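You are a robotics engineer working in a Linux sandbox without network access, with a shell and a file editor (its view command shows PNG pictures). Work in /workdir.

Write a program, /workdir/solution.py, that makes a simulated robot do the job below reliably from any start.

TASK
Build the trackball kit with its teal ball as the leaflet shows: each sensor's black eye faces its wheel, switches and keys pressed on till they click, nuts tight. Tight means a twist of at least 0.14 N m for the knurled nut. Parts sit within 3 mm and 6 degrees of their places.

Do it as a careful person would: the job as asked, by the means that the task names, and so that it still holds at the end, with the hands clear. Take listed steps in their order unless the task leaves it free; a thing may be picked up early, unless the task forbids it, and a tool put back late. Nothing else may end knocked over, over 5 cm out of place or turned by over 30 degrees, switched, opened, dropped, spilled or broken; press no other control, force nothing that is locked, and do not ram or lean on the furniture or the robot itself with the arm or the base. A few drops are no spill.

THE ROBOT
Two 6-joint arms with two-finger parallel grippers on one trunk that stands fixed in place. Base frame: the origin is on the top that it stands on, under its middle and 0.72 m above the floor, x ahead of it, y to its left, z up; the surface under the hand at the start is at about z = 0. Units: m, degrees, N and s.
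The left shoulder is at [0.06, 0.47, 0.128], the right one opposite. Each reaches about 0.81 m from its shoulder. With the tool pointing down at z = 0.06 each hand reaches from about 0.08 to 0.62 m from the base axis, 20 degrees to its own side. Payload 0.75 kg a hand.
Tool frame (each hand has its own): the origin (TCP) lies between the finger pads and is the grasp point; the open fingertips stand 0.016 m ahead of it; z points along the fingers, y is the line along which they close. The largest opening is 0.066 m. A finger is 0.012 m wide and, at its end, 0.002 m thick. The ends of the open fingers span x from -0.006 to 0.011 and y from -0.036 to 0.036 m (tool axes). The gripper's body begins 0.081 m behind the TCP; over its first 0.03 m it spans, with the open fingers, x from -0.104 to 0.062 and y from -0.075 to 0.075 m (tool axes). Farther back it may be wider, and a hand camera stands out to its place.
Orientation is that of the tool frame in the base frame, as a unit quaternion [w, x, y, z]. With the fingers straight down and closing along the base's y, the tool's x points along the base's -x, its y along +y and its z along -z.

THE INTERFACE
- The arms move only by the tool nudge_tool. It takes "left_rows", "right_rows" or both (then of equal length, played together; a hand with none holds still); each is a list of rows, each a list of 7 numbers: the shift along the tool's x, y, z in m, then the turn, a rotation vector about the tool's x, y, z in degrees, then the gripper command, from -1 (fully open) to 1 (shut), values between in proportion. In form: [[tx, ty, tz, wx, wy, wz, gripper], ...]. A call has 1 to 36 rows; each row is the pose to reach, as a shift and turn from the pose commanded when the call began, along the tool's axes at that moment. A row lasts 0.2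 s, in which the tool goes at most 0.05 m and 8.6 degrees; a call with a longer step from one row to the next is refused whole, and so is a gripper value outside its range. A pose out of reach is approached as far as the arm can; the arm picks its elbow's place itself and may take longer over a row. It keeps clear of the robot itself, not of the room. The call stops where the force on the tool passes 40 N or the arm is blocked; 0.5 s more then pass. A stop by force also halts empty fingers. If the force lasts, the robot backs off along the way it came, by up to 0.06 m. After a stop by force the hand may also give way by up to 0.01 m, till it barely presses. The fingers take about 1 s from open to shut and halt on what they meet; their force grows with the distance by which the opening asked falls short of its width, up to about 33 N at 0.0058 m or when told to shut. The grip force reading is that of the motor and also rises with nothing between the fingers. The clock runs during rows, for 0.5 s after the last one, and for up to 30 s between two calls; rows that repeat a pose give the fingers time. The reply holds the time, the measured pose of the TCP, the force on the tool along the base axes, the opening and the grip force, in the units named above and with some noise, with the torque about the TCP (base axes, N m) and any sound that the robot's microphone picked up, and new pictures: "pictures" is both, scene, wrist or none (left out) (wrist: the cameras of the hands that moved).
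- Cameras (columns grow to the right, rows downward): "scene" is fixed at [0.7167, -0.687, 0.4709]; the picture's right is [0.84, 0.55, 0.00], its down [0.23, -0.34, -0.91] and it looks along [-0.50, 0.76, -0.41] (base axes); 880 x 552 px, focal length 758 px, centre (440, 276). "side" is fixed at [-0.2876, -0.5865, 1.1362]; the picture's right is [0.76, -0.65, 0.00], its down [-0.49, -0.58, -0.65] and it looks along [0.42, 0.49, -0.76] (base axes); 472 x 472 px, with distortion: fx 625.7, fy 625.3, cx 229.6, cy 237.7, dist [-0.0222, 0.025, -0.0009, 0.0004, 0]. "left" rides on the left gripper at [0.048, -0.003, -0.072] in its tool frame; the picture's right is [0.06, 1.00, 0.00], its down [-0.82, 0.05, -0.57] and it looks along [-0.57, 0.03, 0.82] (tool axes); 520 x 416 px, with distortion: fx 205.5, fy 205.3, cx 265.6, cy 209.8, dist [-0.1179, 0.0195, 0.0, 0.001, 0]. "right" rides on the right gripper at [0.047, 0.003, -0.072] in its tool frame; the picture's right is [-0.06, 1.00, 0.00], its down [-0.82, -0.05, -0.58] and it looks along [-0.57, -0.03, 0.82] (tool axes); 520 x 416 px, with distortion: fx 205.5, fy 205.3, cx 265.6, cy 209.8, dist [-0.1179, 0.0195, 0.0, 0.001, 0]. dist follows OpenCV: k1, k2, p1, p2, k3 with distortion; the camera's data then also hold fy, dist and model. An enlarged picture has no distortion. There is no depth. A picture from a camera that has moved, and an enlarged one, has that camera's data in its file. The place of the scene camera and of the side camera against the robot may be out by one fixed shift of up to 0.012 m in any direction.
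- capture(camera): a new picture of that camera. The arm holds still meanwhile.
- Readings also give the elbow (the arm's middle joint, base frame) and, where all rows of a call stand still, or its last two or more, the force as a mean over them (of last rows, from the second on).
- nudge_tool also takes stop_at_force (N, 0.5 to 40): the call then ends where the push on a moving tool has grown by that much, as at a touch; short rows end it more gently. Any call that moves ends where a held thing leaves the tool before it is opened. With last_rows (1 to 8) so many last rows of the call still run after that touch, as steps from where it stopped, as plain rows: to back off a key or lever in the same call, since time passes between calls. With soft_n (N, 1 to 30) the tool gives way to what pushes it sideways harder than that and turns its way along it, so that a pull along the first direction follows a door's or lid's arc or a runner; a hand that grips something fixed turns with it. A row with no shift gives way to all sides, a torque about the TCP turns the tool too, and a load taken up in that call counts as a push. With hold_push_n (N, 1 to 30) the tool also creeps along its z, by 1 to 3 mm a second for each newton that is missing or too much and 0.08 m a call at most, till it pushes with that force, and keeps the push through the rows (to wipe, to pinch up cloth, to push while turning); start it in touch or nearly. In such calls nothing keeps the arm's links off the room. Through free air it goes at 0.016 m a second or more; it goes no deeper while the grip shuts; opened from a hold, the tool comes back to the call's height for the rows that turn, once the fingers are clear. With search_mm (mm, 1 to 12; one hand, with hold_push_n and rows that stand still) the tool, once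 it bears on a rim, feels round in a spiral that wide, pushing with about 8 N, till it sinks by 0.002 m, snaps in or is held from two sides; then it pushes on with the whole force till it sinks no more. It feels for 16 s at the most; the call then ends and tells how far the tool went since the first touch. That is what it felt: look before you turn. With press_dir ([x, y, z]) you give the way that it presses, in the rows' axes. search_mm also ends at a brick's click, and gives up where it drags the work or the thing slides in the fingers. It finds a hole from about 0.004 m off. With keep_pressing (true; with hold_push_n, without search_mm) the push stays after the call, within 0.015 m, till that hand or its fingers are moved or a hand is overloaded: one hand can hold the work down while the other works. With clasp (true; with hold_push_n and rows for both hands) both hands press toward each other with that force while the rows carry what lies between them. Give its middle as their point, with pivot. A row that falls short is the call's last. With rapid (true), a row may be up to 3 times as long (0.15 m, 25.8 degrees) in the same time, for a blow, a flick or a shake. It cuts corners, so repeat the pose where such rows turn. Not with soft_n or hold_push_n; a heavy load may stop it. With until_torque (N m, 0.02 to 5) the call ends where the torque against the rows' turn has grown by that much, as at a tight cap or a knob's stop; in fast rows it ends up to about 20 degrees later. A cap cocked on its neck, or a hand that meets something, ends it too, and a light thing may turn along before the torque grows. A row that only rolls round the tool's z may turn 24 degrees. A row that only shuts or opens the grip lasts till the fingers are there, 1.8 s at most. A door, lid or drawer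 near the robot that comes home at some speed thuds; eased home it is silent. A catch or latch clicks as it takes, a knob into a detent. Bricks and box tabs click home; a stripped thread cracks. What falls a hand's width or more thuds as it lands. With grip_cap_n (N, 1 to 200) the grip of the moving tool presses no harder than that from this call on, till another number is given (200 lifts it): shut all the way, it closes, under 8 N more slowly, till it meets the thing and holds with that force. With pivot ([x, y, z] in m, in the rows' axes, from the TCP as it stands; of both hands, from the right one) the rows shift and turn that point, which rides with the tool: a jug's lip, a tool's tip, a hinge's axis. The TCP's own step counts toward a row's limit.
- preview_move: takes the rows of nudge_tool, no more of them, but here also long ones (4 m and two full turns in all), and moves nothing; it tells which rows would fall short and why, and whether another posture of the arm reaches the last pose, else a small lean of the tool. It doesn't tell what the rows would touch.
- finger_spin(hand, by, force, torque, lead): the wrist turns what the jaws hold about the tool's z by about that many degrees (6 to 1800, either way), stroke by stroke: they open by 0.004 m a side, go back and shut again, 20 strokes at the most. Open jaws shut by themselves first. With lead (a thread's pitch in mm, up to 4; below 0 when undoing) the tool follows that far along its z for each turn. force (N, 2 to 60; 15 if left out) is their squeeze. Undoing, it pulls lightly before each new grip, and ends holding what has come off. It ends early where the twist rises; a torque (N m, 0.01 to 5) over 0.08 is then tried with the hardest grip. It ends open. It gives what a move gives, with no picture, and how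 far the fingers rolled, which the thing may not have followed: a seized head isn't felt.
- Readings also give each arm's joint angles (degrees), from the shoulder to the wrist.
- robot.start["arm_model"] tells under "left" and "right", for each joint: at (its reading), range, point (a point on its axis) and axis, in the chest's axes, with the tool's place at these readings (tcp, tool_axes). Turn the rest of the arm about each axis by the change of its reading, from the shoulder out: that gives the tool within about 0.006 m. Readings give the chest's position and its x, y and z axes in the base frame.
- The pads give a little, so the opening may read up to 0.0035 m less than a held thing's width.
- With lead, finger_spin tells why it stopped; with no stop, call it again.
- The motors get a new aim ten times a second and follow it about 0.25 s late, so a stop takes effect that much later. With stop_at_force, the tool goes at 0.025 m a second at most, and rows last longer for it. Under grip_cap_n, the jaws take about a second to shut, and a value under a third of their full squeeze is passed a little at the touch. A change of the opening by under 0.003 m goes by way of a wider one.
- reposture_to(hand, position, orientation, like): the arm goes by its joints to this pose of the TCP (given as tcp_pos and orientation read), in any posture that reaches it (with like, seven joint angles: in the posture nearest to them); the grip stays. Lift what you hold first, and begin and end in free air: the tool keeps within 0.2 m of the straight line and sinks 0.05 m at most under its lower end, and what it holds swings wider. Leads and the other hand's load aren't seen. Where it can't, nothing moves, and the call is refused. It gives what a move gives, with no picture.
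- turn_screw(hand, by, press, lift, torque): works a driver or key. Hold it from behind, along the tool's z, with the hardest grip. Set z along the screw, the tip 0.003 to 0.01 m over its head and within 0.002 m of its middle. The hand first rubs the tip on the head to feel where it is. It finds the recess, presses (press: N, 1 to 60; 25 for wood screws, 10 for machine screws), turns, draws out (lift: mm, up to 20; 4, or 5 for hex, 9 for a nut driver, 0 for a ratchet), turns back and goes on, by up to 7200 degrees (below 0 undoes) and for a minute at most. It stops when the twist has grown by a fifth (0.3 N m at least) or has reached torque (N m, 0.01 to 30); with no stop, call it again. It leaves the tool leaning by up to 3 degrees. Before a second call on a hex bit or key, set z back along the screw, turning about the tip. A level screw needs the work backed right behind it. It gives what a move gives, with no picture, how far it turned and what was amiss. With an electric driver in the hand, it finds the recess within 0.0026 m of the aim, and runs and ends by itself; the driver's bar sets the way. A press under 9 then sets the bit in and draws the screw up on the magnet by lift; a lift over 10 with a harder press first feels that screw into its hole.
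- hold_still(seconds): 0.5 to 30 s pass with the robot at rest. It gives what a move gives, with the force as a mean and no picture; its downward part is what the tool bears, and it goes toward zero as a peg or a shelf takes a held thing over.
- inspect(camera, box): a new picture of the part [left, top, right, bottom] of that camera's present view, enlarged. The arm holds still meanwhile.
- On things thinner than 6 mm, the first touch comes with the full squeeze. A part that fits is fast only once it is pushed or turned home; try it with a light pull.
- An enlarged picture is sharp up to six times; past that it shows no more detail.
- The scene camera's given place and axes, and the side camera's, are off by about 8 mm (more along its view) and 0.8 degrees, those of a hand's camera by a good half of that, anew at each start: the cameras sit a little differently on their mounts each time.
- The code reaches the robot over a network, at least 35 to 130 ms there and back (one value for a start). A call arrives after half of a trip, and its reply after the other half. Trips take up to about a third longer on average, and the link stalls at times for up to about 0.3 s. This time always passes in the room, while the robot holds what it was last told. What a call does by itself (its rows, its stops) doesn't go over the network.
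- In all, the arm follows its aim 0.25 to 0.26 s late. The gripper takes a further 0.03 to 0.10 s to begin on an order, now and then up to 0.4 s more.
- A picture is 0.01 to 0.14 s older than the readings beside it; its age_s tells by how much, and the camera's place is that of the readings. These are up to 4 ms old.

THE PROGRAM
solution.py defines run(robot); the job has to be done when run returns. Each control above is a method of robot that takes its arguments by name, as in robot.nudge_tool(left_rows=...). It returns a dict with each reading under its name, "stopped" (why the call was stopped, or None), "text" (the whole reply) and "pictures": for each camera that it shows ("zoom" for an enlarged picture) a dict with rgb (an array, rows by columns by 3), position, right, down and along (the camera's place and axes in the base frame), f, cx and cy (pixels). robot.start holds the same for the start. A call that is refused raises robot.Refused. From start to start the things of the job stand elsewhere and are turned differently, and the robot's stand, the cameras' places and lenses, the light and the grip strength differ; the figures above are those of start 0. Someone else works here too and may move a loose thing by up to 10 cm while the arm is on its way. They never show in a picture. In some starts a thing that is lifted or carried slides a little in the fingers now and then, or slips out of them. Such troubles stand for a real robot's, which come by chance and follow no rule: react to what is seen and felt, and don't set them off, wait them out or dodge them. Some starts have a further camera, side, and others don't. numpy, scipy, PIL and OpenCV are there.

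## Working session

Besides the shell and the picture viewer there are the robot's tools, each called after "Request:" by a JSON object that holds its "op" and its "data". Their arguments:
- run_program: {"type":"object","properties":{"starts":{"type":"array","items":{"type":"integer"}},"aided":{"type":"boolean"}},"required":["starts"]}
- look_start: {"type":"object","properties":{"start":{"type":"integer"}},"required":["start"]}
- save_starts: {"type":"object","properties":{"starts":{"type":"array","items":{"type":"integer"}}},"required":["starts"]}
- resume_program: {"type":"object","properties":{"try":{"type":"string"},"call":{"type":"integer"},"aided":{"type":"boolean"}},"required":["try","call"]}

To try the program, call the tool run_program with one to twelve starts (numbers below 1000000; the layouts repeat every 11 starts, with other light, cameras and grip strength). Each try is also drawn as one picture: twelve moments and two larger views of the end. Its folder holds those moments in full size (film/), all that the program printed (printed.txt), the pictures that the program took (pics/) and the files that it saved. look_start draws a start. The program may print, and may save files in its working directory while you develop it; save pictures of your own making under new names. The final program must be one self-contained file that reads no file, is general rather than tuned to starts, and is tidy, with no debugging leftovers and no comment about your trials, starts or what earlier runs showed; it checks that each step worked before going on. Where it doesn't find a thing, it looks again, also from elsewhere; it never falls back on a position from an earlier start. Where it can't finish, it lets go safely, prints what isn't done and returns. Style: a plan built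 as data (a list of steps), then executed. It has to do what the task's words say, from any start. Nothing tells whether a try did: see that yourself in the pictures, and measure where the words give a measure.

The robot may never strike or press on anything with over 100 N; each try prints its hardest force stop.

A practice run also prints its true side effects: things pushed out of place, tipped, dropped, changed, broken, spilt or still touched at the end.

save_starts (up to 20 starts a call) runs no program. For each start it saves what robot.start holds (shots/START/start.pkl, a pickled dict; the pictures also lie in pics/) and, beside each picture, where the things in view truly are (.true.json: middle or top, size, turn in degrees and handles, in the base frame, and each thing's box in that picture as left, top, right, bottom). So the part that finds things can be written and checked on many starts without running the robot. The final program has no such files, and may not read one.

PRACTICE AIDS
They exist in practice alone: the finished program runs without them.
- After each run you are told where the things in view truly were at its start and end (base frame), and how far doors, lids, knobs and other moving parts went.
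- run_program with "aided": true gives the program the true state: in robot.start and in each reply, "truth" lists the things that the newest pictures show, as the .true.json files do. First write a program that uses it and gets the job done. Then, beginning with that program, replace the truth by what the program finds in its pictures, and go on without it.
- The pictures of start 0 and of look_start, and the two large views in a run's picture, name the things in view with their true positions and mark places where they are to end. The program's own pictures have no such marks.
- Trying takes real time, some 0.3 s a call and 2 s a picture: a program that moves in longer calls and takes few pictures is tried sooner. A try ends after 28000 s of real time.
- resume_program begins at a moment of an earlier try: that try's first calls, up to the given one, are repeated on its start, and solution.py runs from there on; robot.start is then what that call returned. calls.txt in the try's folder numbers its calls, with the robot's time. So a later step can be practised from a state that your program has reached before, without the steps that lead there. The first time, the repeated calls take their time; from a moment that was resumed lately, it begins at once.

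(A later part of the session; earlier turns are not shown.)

```bash
cd /workdir; cat src/j_builder.py
```

```text
# ---------------------------------------------------------------- building

CONFIRMED, PLAIN = 0.42, 0.6  # the least quality of a fit at close range, and of one that needs no paint
ATTEMPTS = 7
ASIDES = ((0, 0), (0, 0), (0.9, 0), (-0.9, 0), (0, 0.9), (0, -0.9))  # a part that won't go in is offered off centre
TALLEST_PART = 52.0  # hands cross above this everywhere, since loose things may have been moved
NUT_WIDTH = 20.0
STROKE = 130.0  # a nut is turned from this angle of the wrist on one side to the same on the other
TIGHT_TWIST, AMPLE_TWIST = 0.19, 0.27  # N m; a tight nut takes 0.14, the rest allows for the reading's noise


@dataclass
class Load:
    """A thing in the fingers, with its pose in the tool's frame."""
    thing: Thing
    route: Route
    in_hand: np.ndarray
    width: float
    quality: float = 0.75

    def tool_for(self, pose):
        return pose @ inverse(self.in_hand)


class Builder:
    def __init__(self, robot):
        self.robot = robot
        self.sounds = []  # heard during the present step
        self.arms = [Arm(robot, side, self.sounds) for side in ("left", "right")]
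        self.bench = Bench(self.arms)
        self.scout = Scout(self.arms, self.bench)
        self.arm, self.load = self.arms[0], None
        self.remaining = list(PLAN)
        self.seat = None  # of the present step's part, once it sits there

    def travel(self, target):
        """Rise, cross over everything on the way, and come down on the target."""
        arm, start = self.arm, self.arm.pose
        self.scout.make_way(arm)
        relief = Relief(self.bench.shape(), self.bench.clutter)
        heights = np.maximum(np.maximum(relief.padded, relief.clutter), TALLEST_PART)
        points = np.vstack([HAND_POINTS, fill(finger_shape(arm.width), (3, 2, 3))])
        if self.load:
            points = np.vstack([points, carry(self.load.in_hand, self.load.thing.kind.shape.corners())])
        inward = [shift(np.clip(LANE_X - pose[0, 3], -80, 100)) @ pose for pose in (start, target)]
        ways = []
        for way in ([], inward[:1], inward[1:], inward):
            way = [start, *way, target]
            poses = np.vstack([arm.links.between(a, b, np.linspace(0, 1, 20)) for a, b in itertools.pairwise(way)])
            level = (poses[:, 2, 3] - relief.headroom(heights, poses, points)).max() + 12
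            if all(arm.leeway(pose) > 0 for pose in way[1:-1]):
                ways.append((level + 25 * len(way), min(level, LANE_Z), way))
        _, level, way = min(ways, key=lambda option: option[0])
        way = [shift(z=max(0.0, level - pose[2, 3])) @ pose for pose in way]
        arm.move(*way, target)

    def measure(self, thing, deviation, afresh=False):
        """Bring the thing's pose up to date from a close look; give how far it changed."""
        kind, before = thing.kind, thing.pose
        if before[2, 2] < 0.99 and not kind.axle:
            deviation = np.maximum(deviation, spread(0, 0, deviation[0], 3, 3, 0))
        view = self.arm.look(thing.middle, kind.radius + 2.5 * deviation[0] + 3)
        blockers = self.bench.around(thing.middle, without=thing)
        found = judge(view, kind, track(view, kind.shape, thing.pose, deviation, blockers), blockers)
        if afresh:
            other = recognise(view, kind, thing.middle, 20, blockers, kind in self.bench.upset and not found.evident)
            found = other if other.likeness > found.likeness + 0.05 else found
        NOTE("measure", kind.name, found.likeness, found.pose, twist_between(before, found.pose), found.quality)
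        if found.quality < (CONFIRMED if found.likeness > 0.7 * RECOGNISED else PLAIN):
            self.bench.discard(thing)
            raise Setback(f"the {kind.name} is not where it was seen")
        thing.pose = found.pose
        return np.linalg.norm(carry(thing.pose, kind.hull) - carry(before, kind.hull), axis=1).max()

    def hover(self, thing, route, height):
        """The route's hold on the thing, raised until the fingertips are that high above it."""
        tool = thing.pose @ route.grip
        return shift(z=thing.shape.corners()[:, 2].max() + height - carry(tool, TIPS)[2]) @ tool

    def approach(self, step):
        """Bring a hand over the handiest part for the step; give the part and its route."""
        self.scout.locate([later.kind for later in self.remaining])
        for _ in range(3):
            things = [thing for thing in self.bench.loose if thing.kind is step.kind]
            if not things:
                raise Setback(f"no {step.kind.name} was found")
            astray = [thing for thing in things if length((thing.pose - self.bench.base @ step.seat)[:3, 3]) < 25]
            options = [(thing, plan_route(self.arms, self.bench, thing, step)) for thing in astray or things]
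            thing, route = min(options, key=lambda option: option[1].cost)
            if not np.isfinite(route.cost):
                self.bench.discard(thing)
                raise Setback(f"no hand can get hold of the {step.kind.name}")
            NOTE("route", step.name, route.arm.side, route.cost, route.width, route.gaps, route.end=="seat", route.grip, route.target)
            self.arm = route.arm
            self.arm.set_opening(route.width + 2 * route.gaps[0])
            self.travel(self.hover(thing, route, 25 + 0.6 * thing.kind.radius))
            if self.measure(thing, spread(6, 6, 3, 1, 1, 5), afresh=True) < 12:
                return thing, route
        raise Setback(f"the {step.kind.name} does not stay in one place")

    def pick(self, thing, route):
        arm = self.arm
        arm.move(self.hover(thing, route, 8))
        self.measure(thing, spread(2, 2, 2, 0.7, 0.7, 3))
        self.bench.upset.append(thing.kind)
        arm.lower(shift(z=3) @ thing.pose @ route.grip)
        self.measure(thing, spread(1.5, 1.5, 1, 0.5, 0.5, 2))
        arm.lower(thing.pose @ route.grip)
        NOTE("grasp", twist_between(thing.pose @ route.grip, arm.pose), inverse(arm.pose) @ thing.pose)
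        arm.relax()
        arm.set_opening(0)
        NOTE("shut", arm.width, route.width, arm.reply[arm.side + "_gripper_force"])
        if not -5 < arm.width - route.width < 2.5:
            self.bench.misgrips.append(thing.pose @ route.grip)
            raise Setback(f"the fingers did not close on the {thing.kind.name}")
        self.load = Load(thing, route, inverse(route.grip), arm.width)
        self.bench.loose.remove(thing)
        arm.move(shift(z=18) @ arm.pose, pace=5)
        self.check_hold()
        if thing.kind.axle and self.drags_forks():
            self.sink(thing.pose)
            self.let_go()
            raise Setback(f"the fingers caught a fork beside the {thing.kind.name}")

    def drags_forks(self):
        self.measure_load()
        pose = self.arm.pose @ self.load.in_hand
        sight = self.arm.look(pose[:3, 3], 30), IDLER_FORKS, self.load.thing.kind.shape.at(pose).only_solids()
        NOTE("info", "forks", 100 * refine([sight], pose, spread(1, 1, 1, 5, 5, 2)).quality)
        return refine([sight], pose, spread(1, 1, 1, 5, 5, 2)).quality > CONFIRMED + 0.05

    def holds_load(self):
        return self.arm.width > self.load.width - 4

    def check_hold(self):
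        if not self.holds_load():
            raise Setback(f"the {self.load.thing.kind.name} slipped out of the fingers")

    def measure_load(self):
        """Bring the pose in the hand up to date."""
        self.check_hold()
        arm, load, kind = self.arm, self.load, self.load.thing.kind
        view = arm.look(carry(arm.pose @ load.in_hand, kind.middle), kind.radius + 8)
        view = view.placed(arm.mount, finger_shape(arm.width).only_solids())
        fit = track(view, kind.shape, load.in_hand, spread(1.5, 0.7, 1.2, 3, 4, 5), level=False)
        if fit.quality < load.quality - 0.08:
            pivot = shift(PAD, 0, FINGERTIP - 3)
            guesses = [pivot @ spin(y=swing) @ inverse(pivot) @ load.in_hand for swing in range(-36, 37, 9)]
            fits = [track(view, kind.shape, guess, spread(4, 0.7, 3, 3, 5, 2), level=False) for guess in guesses]
            fit = max([fit] + [other for other in fits if other.quality > fit.quality + 0.06], key=lambda f: f.quality)
        NOTE("load", kind.name, fit.quality, arm.pose @ fit.pose, twist_between(inverse(load.route.grip), fit.pose))
        if fit.quality < CONFIRMED:
            raise Setback(f"the {kind.name} is not seen well in the fingers")
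        load.in_hand, load.quality = fit.pose, fit.quality

    def measure_kit(self, spot, kit_pose, deviation, blockers=None):
        """The kit's pose as this hand sees it from here, best known near the spot."""
        arm = self.arm
        view = arm.look(spot, max(60, self.remaining[0].kind.radius + 20))
        blockers = blockers or self.load.thing.kind.shape.at(arm.pose @ self.load.in_hand)
        centre = frame(kit_pose, spot)
        fit = track(view, self.bench.kit.at(inverse(centre) @ kit_pose), centre, deviation, blockers.only_solids())
        NOTE("kit", fit.quality, fit.pose @ inverse(centre) @ kit_pose, twist_between(centre, fit.pose), len(PLAN) - len(self.remaining))
        if fit.quality < CONFIRMED:
            raise Setback("the base is not where it was seen")
        return fit.pose @ inverse(centre) @ kit_pose

    def sink(self, target, firmest=2.0, beyond=3.0):
        """Lower the load until it rests on something, at most a little beyond the target."""
        arm, tool, push = self.arm, self.load.tool_for(target), 0.0
        while push <= firmest and (left := arm.pose[2, 3] - tool[2, 3]) > -beyond and self.holds_load():
            sunk = arm.steer(tool, min(2.5, left + beyond + 1), self.load.in_hand[:3, 3], push=push, free=False)
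            push = push + 2 if sunk < 0.8 else max(push - 2, 0) if sunk > 3.5 else push
            NOTE("sink", push, twist_between(target, arm.pose @ self.load.in_hand))

    def let_go(self):
        arm, load = self.arm, self.load
        arm.relax(keep=0.6 if self.latched() else -0.3)
        load.thing.pose, self.load = arm.pose @ load.in_hand, None
        self.bench.loose.append(load.thing)
        arm.set_opening(load.route.width + 2 * load.route.gaps[1])
        arm.move(self.hover(load.thing, load.route, 8), pace=6)

    def set_down(self, target):
        self.travel(self.load.tool_for(shift(z=20) @ target))
        self.check_hold()
        self.arm.move(self.load.tool_for(shift(z=9) @ target))
        self.sink(target)
        self.let_go()

    def insert(self, step, seat):
        """Line the load up over its seat by sight and lower it in; give the kit's pose as seen from here."""
        arm, load, kit_pose = self.arm, self.load, self.bench.base
        self.travel(load.tool_for(shift(z=step.entry + 25) @ kit_pose @ seat))
        self.measure_load()
        kit_pose = self.measure_kit((kit_pose @ seat)[:3, 3], kit_pose, spread(3, 3, 1.5, 0.5, 0.5, 1.5))
        for aside in ASIDES:
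            if arm.leeway(load.tool_for(shift(z=step.drop) @ kit_pose @ seat)) < -2:
                raise Setback(f"the {step.name} has turned too far in the fingers")
            arm.move(load.tool_for(shift(z=step.entry + 14) @ kit_pose @ seat))
            arm.lower(load.tool_for(shift(z=step.entry + 6) @ kit_pose @ seat), load.in_hand[:3, 3])
            self.measure_load()
            kit_pose = self.measure_kit((kit_pose @ seat)[:3, 3], kit_pose, spread(1, 1, 1, 0.4, 0.4, 0.7))
            target = shift(*aside, step.drop) @ kit_pose @ seat
            if step.kind is BALLS:
                arm.lower(load.tool_for(target))
                return kit_pose
            self.sink(target, firmest=4, beyond=1.3)
            if not self.holds_load():
                return kit_pose
            self.measure_load()
            NOTE("info", "left", self.height_over(target), "".join(self.sounds))
            if step.finish == "click" and self.height_over(target) < step.entry - 2.5:
                self.press(load.tool_for(target), load.in_hand[:3, 3])
            if not self.is_home(target):
                arm.relax()
            if self.is_home(target):
                return kit_pose
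            arm.move(shift(z=step.entry + 5 - self.height_over(target)) @ arm.pose, pace=5)
        raise Setback(f"the {step.name} does not go in")

    def height_over(self, target):
        return self.arm.pose[2, 3] - self.load.tool_for(target)[2, 3]

    def is_home(self, target):
        return self.height_over(target) < 2.5 or self.latched()

    def latched(self):
        heard = " ".join(self.sounds)
        return heard.rfind("snap") > heard.rfind("pop")

    def press(self, tool, point):
        """Press down with a point of the tool, ever harder until a click is heard, and once more after that."""
        for force in (7, 10, 14):
            home = self.latched()
            self.arm.steer(tool, 2.0, point, push=force, free=False)
            NOTE("press", force, shift(*(self.arm.pose - tool)[:3, 3]), self.arm.reply["text"])
            if home:
                break

    def press_on_top(self, thing):
        """Press a thing that is no longer held with the tips of the shut fingers."""
        arm, opening = self.arm, self.arm.width
        top = np.r_[thing.middle[:2], thing.shape.corners()[:, 2].max()]
        tool = shift(*(top - carry(arm.pose, TIPS))) @ arm.pose
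        arm.set_opening(0)
        arm.lower(shift(z=1.5) @ tool)
        self.press(tool, TIPS)
        arm.move(shift(z=8) @ tool, pace=5)
        arm.set_opening(opening)

    def round_nut(self, nut):
        """The hand upright over the nut, with its present roll and the fingertips low on the knurl."""
        arm = self.arm
        angles = arm.angles_for(shift(*nut.pose[:3, 3]) @ DOWN @ shift(z=-FINGERTIP - 3))
        return arm.pose_at(np.r_[angles[:5], arm.angles[5]])

    def wrench(self, friction):
        """Turn the held nut on by degrees, until it resists amply or the fingers slip; give the greatest twist."""
        arm, start, twists = self.arm, self.arm.pose, [0.0]
        while (len(twists) < 12 and max(twists) < AMPLE_TWIST and arm.width > NUT_WIDTH - 2
               and length((arm.pose - start)[:2, 3]) < 2):
            twists.append(arm.inch() - friction)
        NOTE("info", "wrench", 100 * friction, 100 * np.array(twists), "w", arm.width, (arm.pose - start)[:3, 3])
        return max(twists)

    def tighten(self, nut):
        """Screw the nut down in strokes, each lined up by sight, until it has resisted amply or twice enough."""
        arm = self.arm
        arm.set_opening(NUT_WIDTH + 14)
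        self.travel(shift(z=22) @ self.round_nut(nut))
        friction = np.mean([arm.inch() for _ in range(5)][1:])
        self.measure(nut, spread(3, 3, 2, 0.5, 0.5, 5))
        arm.lower(self.round_nut(nut))
        arm.roll_freely(STROKE)
        twists = [0.0]
        for _ in range(24):
            self.measure(nut, spread(2, 2, 1.5, 0.5, 0.5, 5))
            arm.drive([self.round_nut(nut)], rest=True)
            arm.set_opening(0)
            NOTE("info", "stroke", carry(inverse(arm.pose), nut.pose[:3, 3]), "w", arm.width)
            if abs(arm.width - NUT_WIDTH) > 2:
                raise Setback("the fingers did not close on the nut")
            arm.drive([arm.pose], push=2, free=False)
            resisted = arm.roll(np.degrees(arm.angles[5]) + STROKE, pace=11, until_torque=0.1)["stopped"]
            NOTE("info", "to", np.degrees(arm.angles[5]), carry(inverse(arm.pose), nut.pose[:3, 3]), "w", arm.width)
            twists.append(self.wrench(friction) if resisted else 0.0)
            arm.relax()
            arm.set_opening(NUT_WIDTH + 14)
            arm.drive([self.round_nut(nut)], rest=True)
            arm.roll_freely(STROKE)
            if twists[-1] > AMPLE_TWIST or sorted(twists)[-2] > TIGHT_TWIST:
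                arm.move(shift(z=20) @ arm.pose, pace=6)
                return
        raise Setback("the nut does not get tight")

    def faces_away(self, sensor):
        view, blockers = self.arm.look(sensor.middle, 25), self.bench.around(sensor.middle, without=sensor)
        right, wrong = (paint_agreement(view, SENSOR.at(sensor.pose @ spin(z=turn)), blockers) for turn in (0, 180))
        return wrong > right + 0.1

    def check_seat(self, thing, step, seat, kit_pose):
        thing.pose = kit_pose @ seat
        self.arm.move(shift(z=10 + 0.4 * thing.kind.radius) @ self.arm.pose)
        kit_pose = self.measure_kit(thing.pose[:3, 3], kit_pose, spread(2, 2, 1, 0.4, 0.4, 2), thing.shape)
        self.bench.base = levelled(kit_pose)
        thing.pose = kit_pose @ seat
        self.measure(thing, spread(2, 2, 1, 3, 3, 5))
        NOTE("seated", step.name, twist_between(seat, inverse(kit_pose) @ thing.pose))
        offsets = carry(thing.pose, thing.kind.hull) - carry(kit_pose @ seat, thing.kind.hull)
        if offsets[:, 2].max() > step.slack or length(offsets.mean(0)[:2]) > 4:
            raise Setback(f"the {step.name} does not sit in its place")
        if step.kind is SENSORS and self.faces_away(thing):
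            thing.pose = thing.pose @ spin(z=180)
            raise Setback(f"the {step.name} faces away from its wheel")
        if step.finish == "click" and not self.latched():
            raise Setback(f"the {step.name} has not clicked home")

    def place(self, step):
        """Bring a part to the step's seat; give the seat as the part came to be turned in it."""
        for _ in range(5):
            thing, route = self.approach(step)
            self.pick(thing, route)
            if route.end == "table":
                self.measure_load()
                self.set_down(route.target)
                continue
            seat = shift(z=-step.drop) @ inverse(self.bench.base) @ route.target
            kit_pose = self.insert(step, seat)
            self.let_go()
            if route.end == "seat":
                if step.finish == "click" and not self.latched():
                    self.press_on_top(thing)
                self.check_seat(thing, step, seat, kit_pose)
                self.bench.loose.remove(thing)
                self.bench.upset.remove(thing.kind)
                return seat
        raise Setback(f"the {step.name} could not be turned the right way")

    def carry_out(self, step):
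        seat = self.seat = self.place(step) if self.seat is None else self.seat
        if step.finish == "tighten":
            nut, seat = Thing(step.kind, self.bench.base @ seat), shift(z=-THREAD) @ seat
            self.tighten(nut)
            dragged = shift(*(nut.pose - self.bench.base @ seat)[:2, 3]) @ self.bench.base
            self.check_seat(nut, step, seat, dragged)
        self.bench.kit += step.kind.shape.at(seat)
        self.seat = None
        self.sounds.clear()

    def recover(self):
        """Get the hand clear, see where the kit stands, and set any load down on a free place of the table."""
        arm = self.arm
        if self.load:
            arm.set_opening(0)
            self.load.width = arm.width
            if arm.width < 1:
                self.bench.lost.append(Thing(self.load.thing.kind, arm.pose))
                self.load = None
        else:
            arm.set_opening(arm.width + 8)
        arm.move(shift(z=np.clip(130 - arm.pose[2, 3], 0, 30)) @ arm.pose, pace=6)
        if self.bench.base is not None:
            self.scout.follow_base()
        if self.load:
            thing = self.load.thing
            [spot] = free_spots(Relief(self.bench.shape(), self.bench.clutter), thing.kind, [thing.middle[:2]])
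            self.set_down(shift(*(spot - thing.middle[:2]), -thing.shape.corners()[:, 2].min()) @ thing.pose)

    def attempt(self, action):
        try:
            action()
        except (Setback, self.robot.Refused, np.linalg.LinAlgError) as setback:
            print(f"setback: {setback}")
            NOTE("setback", str(setback))
            return False
        return True

    def persist(self, action):
        """Try an action until it works, a few times at most, with the hands cleared after each failure."""
        for _ in range(ATTEMPTS):
            if self.attempt(action):
                return True
            if not any(self.attempt(self.recover) for _ in range(3)):
                break
        return False

    def survey(self):
        self.scout.calibrate()
        self.scout.take_stock([step.kind for step in self.remaining])
        NOTE('loose',[(t.kind.name,t.likeness,t.pose) for t in self.bench.loose]); cv2.imwrite('clutter.png',np.uint8(np.clip(self.bench.clutter*2,0,255)))

    def build(self):
        """Carry out the plan's steps in their order; give those that are left undone."""
        if self.persist(self.survey):
            while self.remaining and self.persist(lambda: self.carry_out(self.remaining[0])):
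                self.remaining.pop(0)
        self.attempt(self.scout.make_way)
        return self.remaining


def run(robot):
    undone = Builder(robot).build()
    print("not done: " + ", ".join(step.name for step in undone) if undone else "the trackball is built")
```

```bash
cd /workdir; cat src/g_finding.py src/h_scout.py
```

```text
# ---------------------------------------------------------------- recognising things

TABLE_TONE = np.float32([0, 0.085, 0.26])
ANY_HUE, ANY = (-90, 270), (-9, 9)
GLARE = ((84, 125), (0.12, 0.75), (0.1, 9))  # warm paints in the sun, where red and green run into the camera's limit
PAINTS = {  # ranges of hue, of vividness, and of lightness against the table; gloss makes a paint pale
    "red": [((0, 46), (0.38, 9), ANY), ((-15, 30), (0.22, 9), (0.1, 9))],
    "orange": [((50, 70), (0.62, 9), ANY), ((70, 84), (0.5, 9), (0, 9)), GLARE],
    "yellow": [((73, 100), (0.5, 9), ANY), GLARE],
    "green": [((120, 191), (0.17, 9), ANY)],
    "teal": [((185, 217), (0.25, 9), ANY)],
    "blue": [((212, 255), (0.25, 9), ANY)],
    "cork": [((52, 69), (0.34, 0.66), (-0.2, 9))],
    "tan": [((52, 88), (0.18, 0.7), ANY), GLARE],
    "wood": [((30, 72), (0.2, 0.7), ANY), GLARE],
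    "walnut": [((-90, 65), ANY, (-9, 0.1)), (ANY_HUE, (0, 0.25), ANY)],
    "steel": [(ANY_HUE, (0, 0.33), ANY)],
    "black": [(ANY_HUE, (0, 0.25), (-9, -0.3))],
    "white": [(ANY_HUE, (0, 0.25), (-0.3, 9))],
}
SHARPNESS = {"faint": 0.016, "busy": 0.025, "sharp": 0.036}
RECOGNISED, SURE = 0.25, 0.36  # the least likeness of a find, and of one that ends the search
FLAT_PAINTS = ("slate", "wood", "walnut")  # of broad faces that other things may lie on


@dataclass(eq=False)
class Thing:
    kind: Kind
    pose: np.ndarray
    likeness: float = 0.0  # by edges and paints
    quality: float = 0.0  # by edges alone

    @property
    def shape(self):
        return self.kind.shape.at(self.pose)

    @property
    def middle(self):
        return carry(self.pose, self.kind.middle)

    @property
    def evident(self):
        return self.likeness > SURE and self.quality > 0.68


def disc(radius):
    return cv2.getStructuringElement(cv2.MORPH_ELLIPSE, (2 * radius + 1, 2 * radius + 1))


@functools.lru_cache(maxsize=1)
def colours(photo, table_tone):
    """Hue, vividness and lightness, with the colour cast taken out by the table's known tone."""
    light, a, b = cv2.split(cv2.GaussianBlur(tones(photo), (0, 0), 0.8) + (TABLE_TONE - np.float32(table_tone)))
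    return (np.degrees(np.arctan2(b, a)) + 90) % 360 - 90, np.hypot(a, b), light


def paint_mask(view, paint):
    """Where the picture has that paint, or edges of that sharpness in any colour."""
    if paint in SHARPNESS:
        detail = ((tones(view.photo) - cv2.GaussianBlur(tones(view.photo), (0, 0), 1.3)) ** 2).sum(2)
        return cv2.GaussianBlur(detail, (0, 0), 1.2) > SHARPNESS[paint] ** 2
    values = colours(view.photo, tuple(view.arm.table_tone))
    return np.any([np.all([(low <= value) & (value < high) for value, (low, high) in zip(values, ranges)], axis=0)
                   for ranges in PAINTS[paint]], axis=0)


def paint_agreement(view, shape, blockers):
    """The share of the shape's paints that the picture has in the right places; glare counts little against it."""
    outline = view.project(shape.corners())
    pixels = np.stack(np.meshgrid(*np.linspace(outline.min(0), outline.max(0), 40).T), -1).reshape(-1, 2)
    pixels = pixels[view.shows(pixels)]
    _, which = (shape + blockers + view.fingers).first_hit(view.eye, view.rays(pixels))
    _, vividness, lightness = colours(view.photo, tuple(view.arm.table_tone))
    shares, weights = [0.9], [0.01]
    for paint in {solid[3] for solid in shape.solids} & set(PAINTS):
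        own = np.isin(which, [k for k, solid in enumerate(shape.solids) if solid[3] == paint])
        if own.any():
            places = tuple(np.int32(pixels[own]).T[::-1])
            agrees, glares = paint_mask(view, paint)[places], (lightness[places] > 0.1) & (vividness[places] < 0.5)
            shares.append(np.average(agrees, weights=np.where(glares & ~agrees, 0.15, 1)))
            weights.append(np.sqrt(own.sum()))
    return float(np.average(shares, weights=weights))


def judge(view, kind, fit, blockers, odds=1.0):
    """Weigh a fit by its paints, the less so the better its edges, unless only paint tells the kind."""
    if fit.samples <= 30:
        return Thing(kind, fit.pose, 0.0, fit.quality)
    agreement = paint_agreement(view, kind.shape.at(fit.pose), blockers)
    if not kind.by_paint:
        agreement += (1 - agreement) * np.clip(1.5 * (fit.all_round - 0.45), 0, 1)
    return Thing(kind, fit.pose, odds * fit.all_round * agreement, fit.quality)


def level_under(spot, shape):
    """The height of the broad face, or else of the table, that lies under a spot."""
    return max([0.0] + [corners[:, 2].max() for corners, normals, limits, paint in shape.solids if paint in FLAT_PAINTS
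                        and (normals @ np.r_[spot[:2], corners[:, 2].mean()] < limits).all()])


def match_rests(view, kind, rests, spot, reach, blockers, odds):
    """The thing that lies within reach of the spot in the one of the rests that edges and paints speak for most.

    The odds are those of any rest against the usual one.
    """
    scale = view.focal / length(spot - view.eye)
    cell = int(np.clip(kind.radius * scale / 20, 3, 8))
    level, guesses, things = level_under(spot, blockers), [], []
    for rest in rests:
        period = 360 / kind.fold if abs(rest[2, 2]) > 0.999 else 360
        turned = []
        for yaw in np.arange(0, period, min(10, period / 3)):
            pose = shift(z=level) @ spin(z=yaw) @ rest
            middle = carry(pose, kind.middle)
            pose = shift(*(view.on_level(view.project(spot), middle[2]) - middle)) @ pose
            turned.append((*slide(view, kind.shape, pose, reach * scale, cell=cell), rest is kind.rests[0]))
        guesses += sorted(turned, key=lambda guess: -guess[0])[:4]
    for _, pose, usual in sorted(guesses, key=lambda guess: -guess[0])[:60]:
        if reach > 30:
            _, pose = slide(view, kind.shape, pose, 25 * scale, cell=cell)
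        deviation = spread(10, 10, 5, 1, 1, 10) if usual else spread(10, 10, 8, 5, 5, 10)
        fit = refine([(view, kind.shape, blockers)], pose, deviation, blurs=(1.3 * cell, 3, 1.6, 1.1))
        in_sight = fit.samples / (len(edge_samples(view, kind.shape.at(fit.pose), Shape())[0]) + 1)
        things.append(judge(view, kind, fit, blockers, min(1.0, 1.6 * in_sight) * (1.0 if usual else odds)))
    return max(things, key=lambda thing: thing.likeness)


def recognise(view, kind, spot, reach, blockers, upset=False):
    """The likeliest thing of a kind near the spot; an upset one may lie askew or on top of others."""
    things = [match_rests(view, kind, kind.rests, spot, reach, blockers, 0.93 if upset else 0.8)]
    if upset and not things[0].evident:
        things += [match_rests(view, kind, shift(z=height) @ kind.tilts, spot, reach, blockers, 0.87)
                   for height in ((0, 25) if blockers.solids else (0,))]
    return max(things, key=lambda thing: thing.likeness)


# ---------------------------------------------------------------- what is known of the table

MAP_CORNER, MAP_SIZE = np.array([-150, -750]), (1000, 1500)  # maps have a cell for each millimetre
TRUNK = rod(50, 0, 45, "fixed") + rod(30, 0, 115, "fixed") + prism(span(-140, 20, -20, 20), 0, 400, "fixed")
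ARM_FOOT = rod(112, 0, 40, "fixed") + box(204, 176, 0, 92, "fixed") + rod(75, 0, 170, "fixed")
WINDOWSILL = prism(span(682, 840, -740, 740), 170, 205, "fixed")


def cells(points):
    return np.clip(np.round(points[..., :2] - MAP_CORNER), 0, np.array(MAP_SIZE) - 1).astype(np.int32)


def silhouette(view, solids):
    mask = np.zeros(view.size[::-1], np.uint8)
    for corners, *_ in solids:
        if carry(inverse(view.camera), corners)[:, 2].min() > 1:
            cv2.fillConvexPoly(mask, cv2.convexHull(np.int32(np.round(view.project(corners)))), 1)
    return mask


def unexplained(views, paint, known):
    """A map of where the views have a paint that the known solids do not account for."""
    chart = np.zeros(MAP_SIZE[::-1], np.uint8)
    for view in views:
        flat = silhouette(view, [solid for solid in known.solids if solid[3] in FLAT_PAINTS])
        others = silhouette(view, [solid for solid in (known + view.fingers).solids if solid[3] not in FLAT_PAINTS])
        covered = cv2.dilate(others | (flat - cv2.erode(flat, disc(16))), disc(7))
        corners = np.float32([[0, 0], [1, 0], [1, 1], [0, 1]] * view.size)
        warp = cv2.getPerspectiveTransform(corners, np.float32(view.on_level(corners, 12)[:, :2] - MAP_CORNER))
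        mask = np.uint8(paint_mask(view, paint) & (covered == 0))
        chart |= cv2.warpPerspective(mask, warp, MAP_SIZE, flags=cv2.INTER_NEAREST)
    return chart


def patches(chart, gap):
    """The middle and radius of each patch of a map, gaps up to twice gap being bridged."""
    outlines, _ = cv2.findContours(cv2.dilate(chart, disc(gap)), cv2.RETR_LIST, cv2.CHAIN_APPROX_SIMPLE)
    circles = [cv2.minEnclosingCircle(outline) for outline in outlines if cv2.contourArea(outline, True) < 0]
    return [(np.r_[middle + MAP_CORNER, 12], radius - gap) for middle, radius in circles]


class Bench:
    """The kit as far as it is built, the loose things, and the heights of all that is unknown."""

    def __init__(self, arms):
        self.fixtures = TRUNK + WINDOWSILL + join(ARM_FOOT.at(shift(*arm.links.shoulder[:2])) for arm in arms)
        self.base = None
        self.kit = BASE
        self.loose = []
        self.lost = []  # things to look for near their last places
        self.upset = []  # kinds of the things that were touched and are not yet seated
        self.mistakes = []  # sightings that a closer look did not bear out
        self.misgrips = []  # poses of the hand in which a grip has failed
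        self.clutter = np.zeros(MAP_SIZE[::-1], np.float32)

    def shape(self, without=None):
        kit = Shape() if self.base is None else self.kit.at(self.base)
        things = join(thing.shape for thing in self.loose if thing is not without)
        return (self.fixtures + kit + things).only_solids()

    def around(self, spot, without=None):
        """The solids near a spot."""
        return Shape((), [solid for solid in self.shape(without).solids if solid[3] != "fixed"
                          and length(np.clip(spot, solid[0].min(0), solid[0].max(0)) - spot) < 70])

    def discard(self, thing):
        if thing in self.loose:
            self.loose.remove(thing)
            self.lost.append(thing)
            self.mistakes.append(thing)

    def refuted(self, thing):
        return sum(other.kind is thing.kind and length(other.middle - thing.middle) < 12 for other in self.mistakes) > 1

    def chart_clutter(self, views):
        """Take what the views leave unexplained for heaps, the higher the broader they are."""
        busy = cv2.morphologyEx(unexplained(views, "sharp", self.shape()), cv2.MORPH_CLOSE, disc(3))
        _, labels, stats, _ = cv2.connectedComponentsWithStats(busy)
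        busy[(stats[:, cv2.CC_STAT_AREA] < 150)[labels]] = 0
        heaps = cv2.morphologyEx(busy, cv2.MORPH_CLOSE, disc(25))
        self.clutter = heaps * np.minimum(22 + 2 * cv2.distanceTransform(heaps, cv2.DIST_L2, 3), 300)


# ---------------------------------------------------------------- looking over the table

LANE_X, LANE_Z = 300.0, 200.0
STATIONS = {"left": (470, 335, 200, 70), "right": (-420, -275, -130)}
VANTAGES = ((0, 0), (50, -60), (-50, 40))  # successive sweeps are shifted ahead and outward by these
CALIBRATION_VIEWS = ((-90, 120, 0), (-45, 190, 12), (0, 100, 15), (45, 170, -8), (90, 110, 8), (135, 130, 0))
NEARBY = 160.0


def on_table(spot):
    return 0 < spot[0] < 680 and abs(spot[1]) < 570


class Scout:
    """Finds things with the hand cameras, from a lane high above the table."""

    def __init__(self, arms, bench):
        self.arms, self.bench = arms, bench
        self.views, self.near = [], None
        self.vantages = itertools.cycle(VANTAGES)

    def station(self, arm, y, x=LANE_X):
        """The pose over the lane at y that is nearest to x."""
        poses = [shift(place, y, LANE_Z) @ spin(z=90 * arm.sign) @ DOWN
                 for place in np.linspace(np.clip(x, LANE_X - 100, LANE_X + 100), LANE_X, 6)]
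        return next((pose for pose in poses if arm.leeway(pose) > 10), poses[-1])

    def enter_lane(self, arm, y, x=LANE_X):
        target = self.station(arm, y, x)
        if np.abs(twist_between(arm.pose, target) / spread(25, 25, 25, 10, 10, 10)).max() > 1:
            rise = max(0.0, 140 - arm.pose[2, 3])
            arm.move(*([shift(z=rise) @ arm.pose] if rise else []), target)

    def make_way(self, for_arm=None):
        for arm in self.arms:
            if arm is not for_arm:
                self.enter_lane(arm, STATIONS[arm.side][0])

    def sweep(self, near=None):
        """Take pictures of the whole table or the part near a spot, from other places than the last time."""
        self.views, self.near, (ahead, outward) = [], near, next(self.vantages)
        for arm in self.arms:
            views = []
            for y in np.add(STATIONS[arm.side], arm.sign * outward):
                if near is None or abs(y - near[1]) < NEARBY:
                    self.make_way(arm)
                    arm.grip = -1.0
                    self.enter_lane(arm, y, LANE_X + ahead)
                    views += [arm.snap([left, 0, left + 250, 200]) for left in (30, 250)]
            if near is None:
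                arm.table_tone = np.median([tones(view.photo)[:330:4, ::4].copy() for view in views], axis=(0, 1, 2))
            self.views += views

    def close_ups(self, leads):
        """An enlarged picture for each lead of a spot and its radius."""
        pictures = {}
        for index in sorted(range(len(leads)), key=lambda k: leads[k][0][1]):
            spot, radius = leads[index][:2]
            arm = self.arms[0 if spot[1] > 0 else 1]
            self.make_way(arm)
            self.enter_lane(arm, spot[1] + arm.sign * 35, spot[0])
            pictures[index] = arm.look(spot, radius + 20)
        return [pictures[index] for index in range(len(leads))]

    def search(self, wanted, cue=None):
        """Sightings of the wanted kinds, the best first, from leads in the last sweep by their paints or the cue."""
        views, leads = [view.arm.framed(view) for view in self.views], []
        upset = [kind for kind in wanted if kind in self.bench.upset]
        margin = 12 if upset else 0
        for paint in sorted({cue or kind.cue for kind in wanted}):
            known = self.bench.shape()
            if paint in PAINTS and any(kind.cue == paint for kind in upset):
                known = Shape((), [solid for solid in known.solids if solid[3] in (paint, "fixed")])
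            for spot, radius in patches(unexplained(views, paint, known), 22 if paint == "blue" else 3):
                kinds = [kind for kind in dict.fromkeys(wanted)
                         if paint == (cue or kind.cue) and 0.3 * kind.radius < radius < 1.3 * kind.radius + 15]
                if kinds and on_table(spot) and (self.near is None or length((spot - self.near)[:2]) < NEARBY):
                    leads.append((spot, max(radius, *(kind.radius for kind in kinds)) + margin, kinds, radius))
        sightings = []
        for view, (spot, _, kinds, radius) in sorted(zip(self.close_ups(leads), leads), key=lambda x: -x[1][1]):
            near = [thing.shape for thing in sightings if length(thing.middle - spot) < 70]
            blockers = self.bench.around(spot) + join(near).only_solids()
            found = [recognise(view, kind, spot, 10 + margin + abs(kind.radius - radius), blockers, kind in upset)
                     for kind in kinds]
            NOTE("lead", spot, radius, [(t.kind.name, t.likeness, t.pose) for t in found], view.call)
            thing = max(found, key=lambda thing: thing.likeness)
            if thing.likeness > RECOGNISED and on_table(thing.middle) and not self.bench.refuted(thing):
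                clearance = min(corner[2] - level_under(corner, blockers) for corner in carry(thing.pose, thing.kind.hull))
                if clearance < 12 or not blockers.solids:
                    ray = thing.middle - view.eye
                    thing.pose = shift(*-clearance * ray / ray[2]) @ thing.pose
                sightings.append(thing)
        return sorted(sightings, key=lambda thing: -thing.likeness)

    def accept(self, sightings, wanted, least):
        for thing in sorted(sightings, key=lambda thing: -thing.likeness):
            twin = any(other.kind is thing.kind and length(other.middle - thing.middle) < thing.kind.radius
                       for other in self.bench.loose)
            if thing.likeness > least and thing.kind in self.missing(wanted) and not twin:
                self.bench.loose.append(thing)

    def missing(self, wanted):
        wanted = list(wanted)
        for thing in self.bench.loose:
            if thing.kind in wanted:
                wanted.remove(thing.kind)
        return wanted

    def take_stock(self, wanted):
        """Find the wanted kinds anew in the last sweep, beginning with those on the rack."""
        self.bench.loose = []
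        for rack in self.search([RACKS])[:1]:
            racked = [Thing(kind, rack.pose @ place) for kind, place in RACKED if kind in wanted]
            self.bench.loose.append(rack)
            for thing, view in zip(racked, self.close_ups([(thing.middle, thing.kind.radius) for thing in racked])):
                blockers = rack.shape.only_solids()
                fit = track(view, thing.kind.shape, thing.pose, spread(3, 3, 2, 1, 1, 2), blockers)
                thing = judge(view, thing.kind, fit, blockers)
                NOTE("racked", thing.kind.name, thing.likeness)
                if thing.likeness > RECOGNISED:
                    self.bench.loose.append(thing)
        self.add_missing(wanted)
        self.bench.chart_clutter([view.arm.framed(view) for view in self.views])

    def add_missing(self, wanted):
        """Look for what is missing by its paint, then by its edges; a doubtful find will do for the first kind only."""
        sightings = self.search([kind for kind in self.missing(wanted) if kind.cue in PAINTS])
        self.accept(sightings, wanted, SURE)
        for cue in ("busy", "faint"):
            sightings += self.search(self.missing(wanted), cue)
            self.accept(sightings, wanted, SURE)
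        self.accept(sightings, wanted[:1], RECOGNISED)

    def locate(self, wanted):
        """See to it that the first of the wanted kinds is known: look where things were lost, then everywhere."""
        while self.bench.lost:
            thing = self.bench.lost.pop()
            self.sweep(thing.middle)
            self.add_missing([kind for kind in wanted if kind is thing.kind])
        if self.missing(wanted[:1]):
            self.follow_base()
            self.sweep()
            self.take_stock(wanted)
            NOTE('loose',[(t.kind.name,t.likeness,t.pose) for t in self.bench.loose])

    def find_base(self):
        self.bench.base = None
        for _ in range(2):
            self.sweep()
            for thing in self.search([BASES]):
                self.bench.base = levelled(thing.pose)
                return
        raise Setback("the base was not found")

    def follow_base(self):
        """Find the kit, as far as it is built, in the neighbourhood of its last place."""
        kind = Kind("kit", self.bench.kit, "blue")
        for reach in (130, 20):
            spot = carry(self.bench.base, kind.middle)
            [view] = self.close_ups([(spot, kind.radius + reach)])
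            thing = recognise(view, kind, spot, reach, Shape())
            NOTE("info", "follow", thing.likeness, twist_between(self.bench.base, thing.pose))
            if thing.likeness > RECOGNISED:
                self.bench.base = levelled(thing.pose)

    def calibrate(self):
        """Learn each camera's place from the fingers, and each arm's offsets from views of the base."""
        for arm in self.arms:
            self.enter_lane(arm, arm.sign * 400)
        for arm in self.arms:
            views = []
            for opening in (6, 30, FULL_OPENING):
                arm.set_opening(opening)
                views.append(arm.snap([170, 120, 370, 280]))
            set_mount(arm, views)
        self.find_base()
        views = []
        for arm in self.arms:
            self.make_way(arm)
            spot = carry(self.bench.base, [0, -25, 20])
            outward = spot - arm.links.shoulder
            bearing = spin(z=np.degrees(np.arctan2(outward[1], outward[0])))
            for roll, distance, lean in CALIBRATION_VIEWS:
                for extra in range(0, 40, 5):
                    target = (shift(*spot) @ bearing @ spin(y=-lean - extra) @ spin(z=arm.sign * roll) @ DOWN
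                              @ shift(-25, 0, -distance))
                    if arm.leeway(target) > 8:
                        arm.move(target)
                        views.append(arm.look(spot, 95))
                        break
        for deviation in (spread(20, 20, 10, 3, 3, 4), spread(4, 4, 4, 1, 1, 1)):
            placed = [view.arm.framed(view) for view in views]
            fits = [track(view, BASE, self.bench.base, deviation) for view in placed]
            fits = [refine([(view, BASE, Shape())], fit.pose, spread(20, 20, 20, 5, 5, 5), blurs=(1.6, 1.1))
                    for view, fit in zip(placed, fits)]
            sightings = [(view, fit) for view, fit in zip(placed, fits) if fit.quality > WELL_SEEN]
            if any(sum(view.arm is arm for view, _ in sightings) < 2 for arm in self.arms):
                raise Setback("the base was not seen well enough to calibrate the arms")
            self.bench.base = adjust_arms(self.arms, sightings, self.bench.base)
            NOTE("calib", [fit.quality for fit in fits], self.bench.base, [(a.offsets, a.stand, a.mount, a.table_tone) for a in self.arms], [twist_between(self.bench.base, v.arm.framed(v).camera @ inverse(v.camera) @ f.pose) for v, f in sightings], [v.call for v in views])
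```

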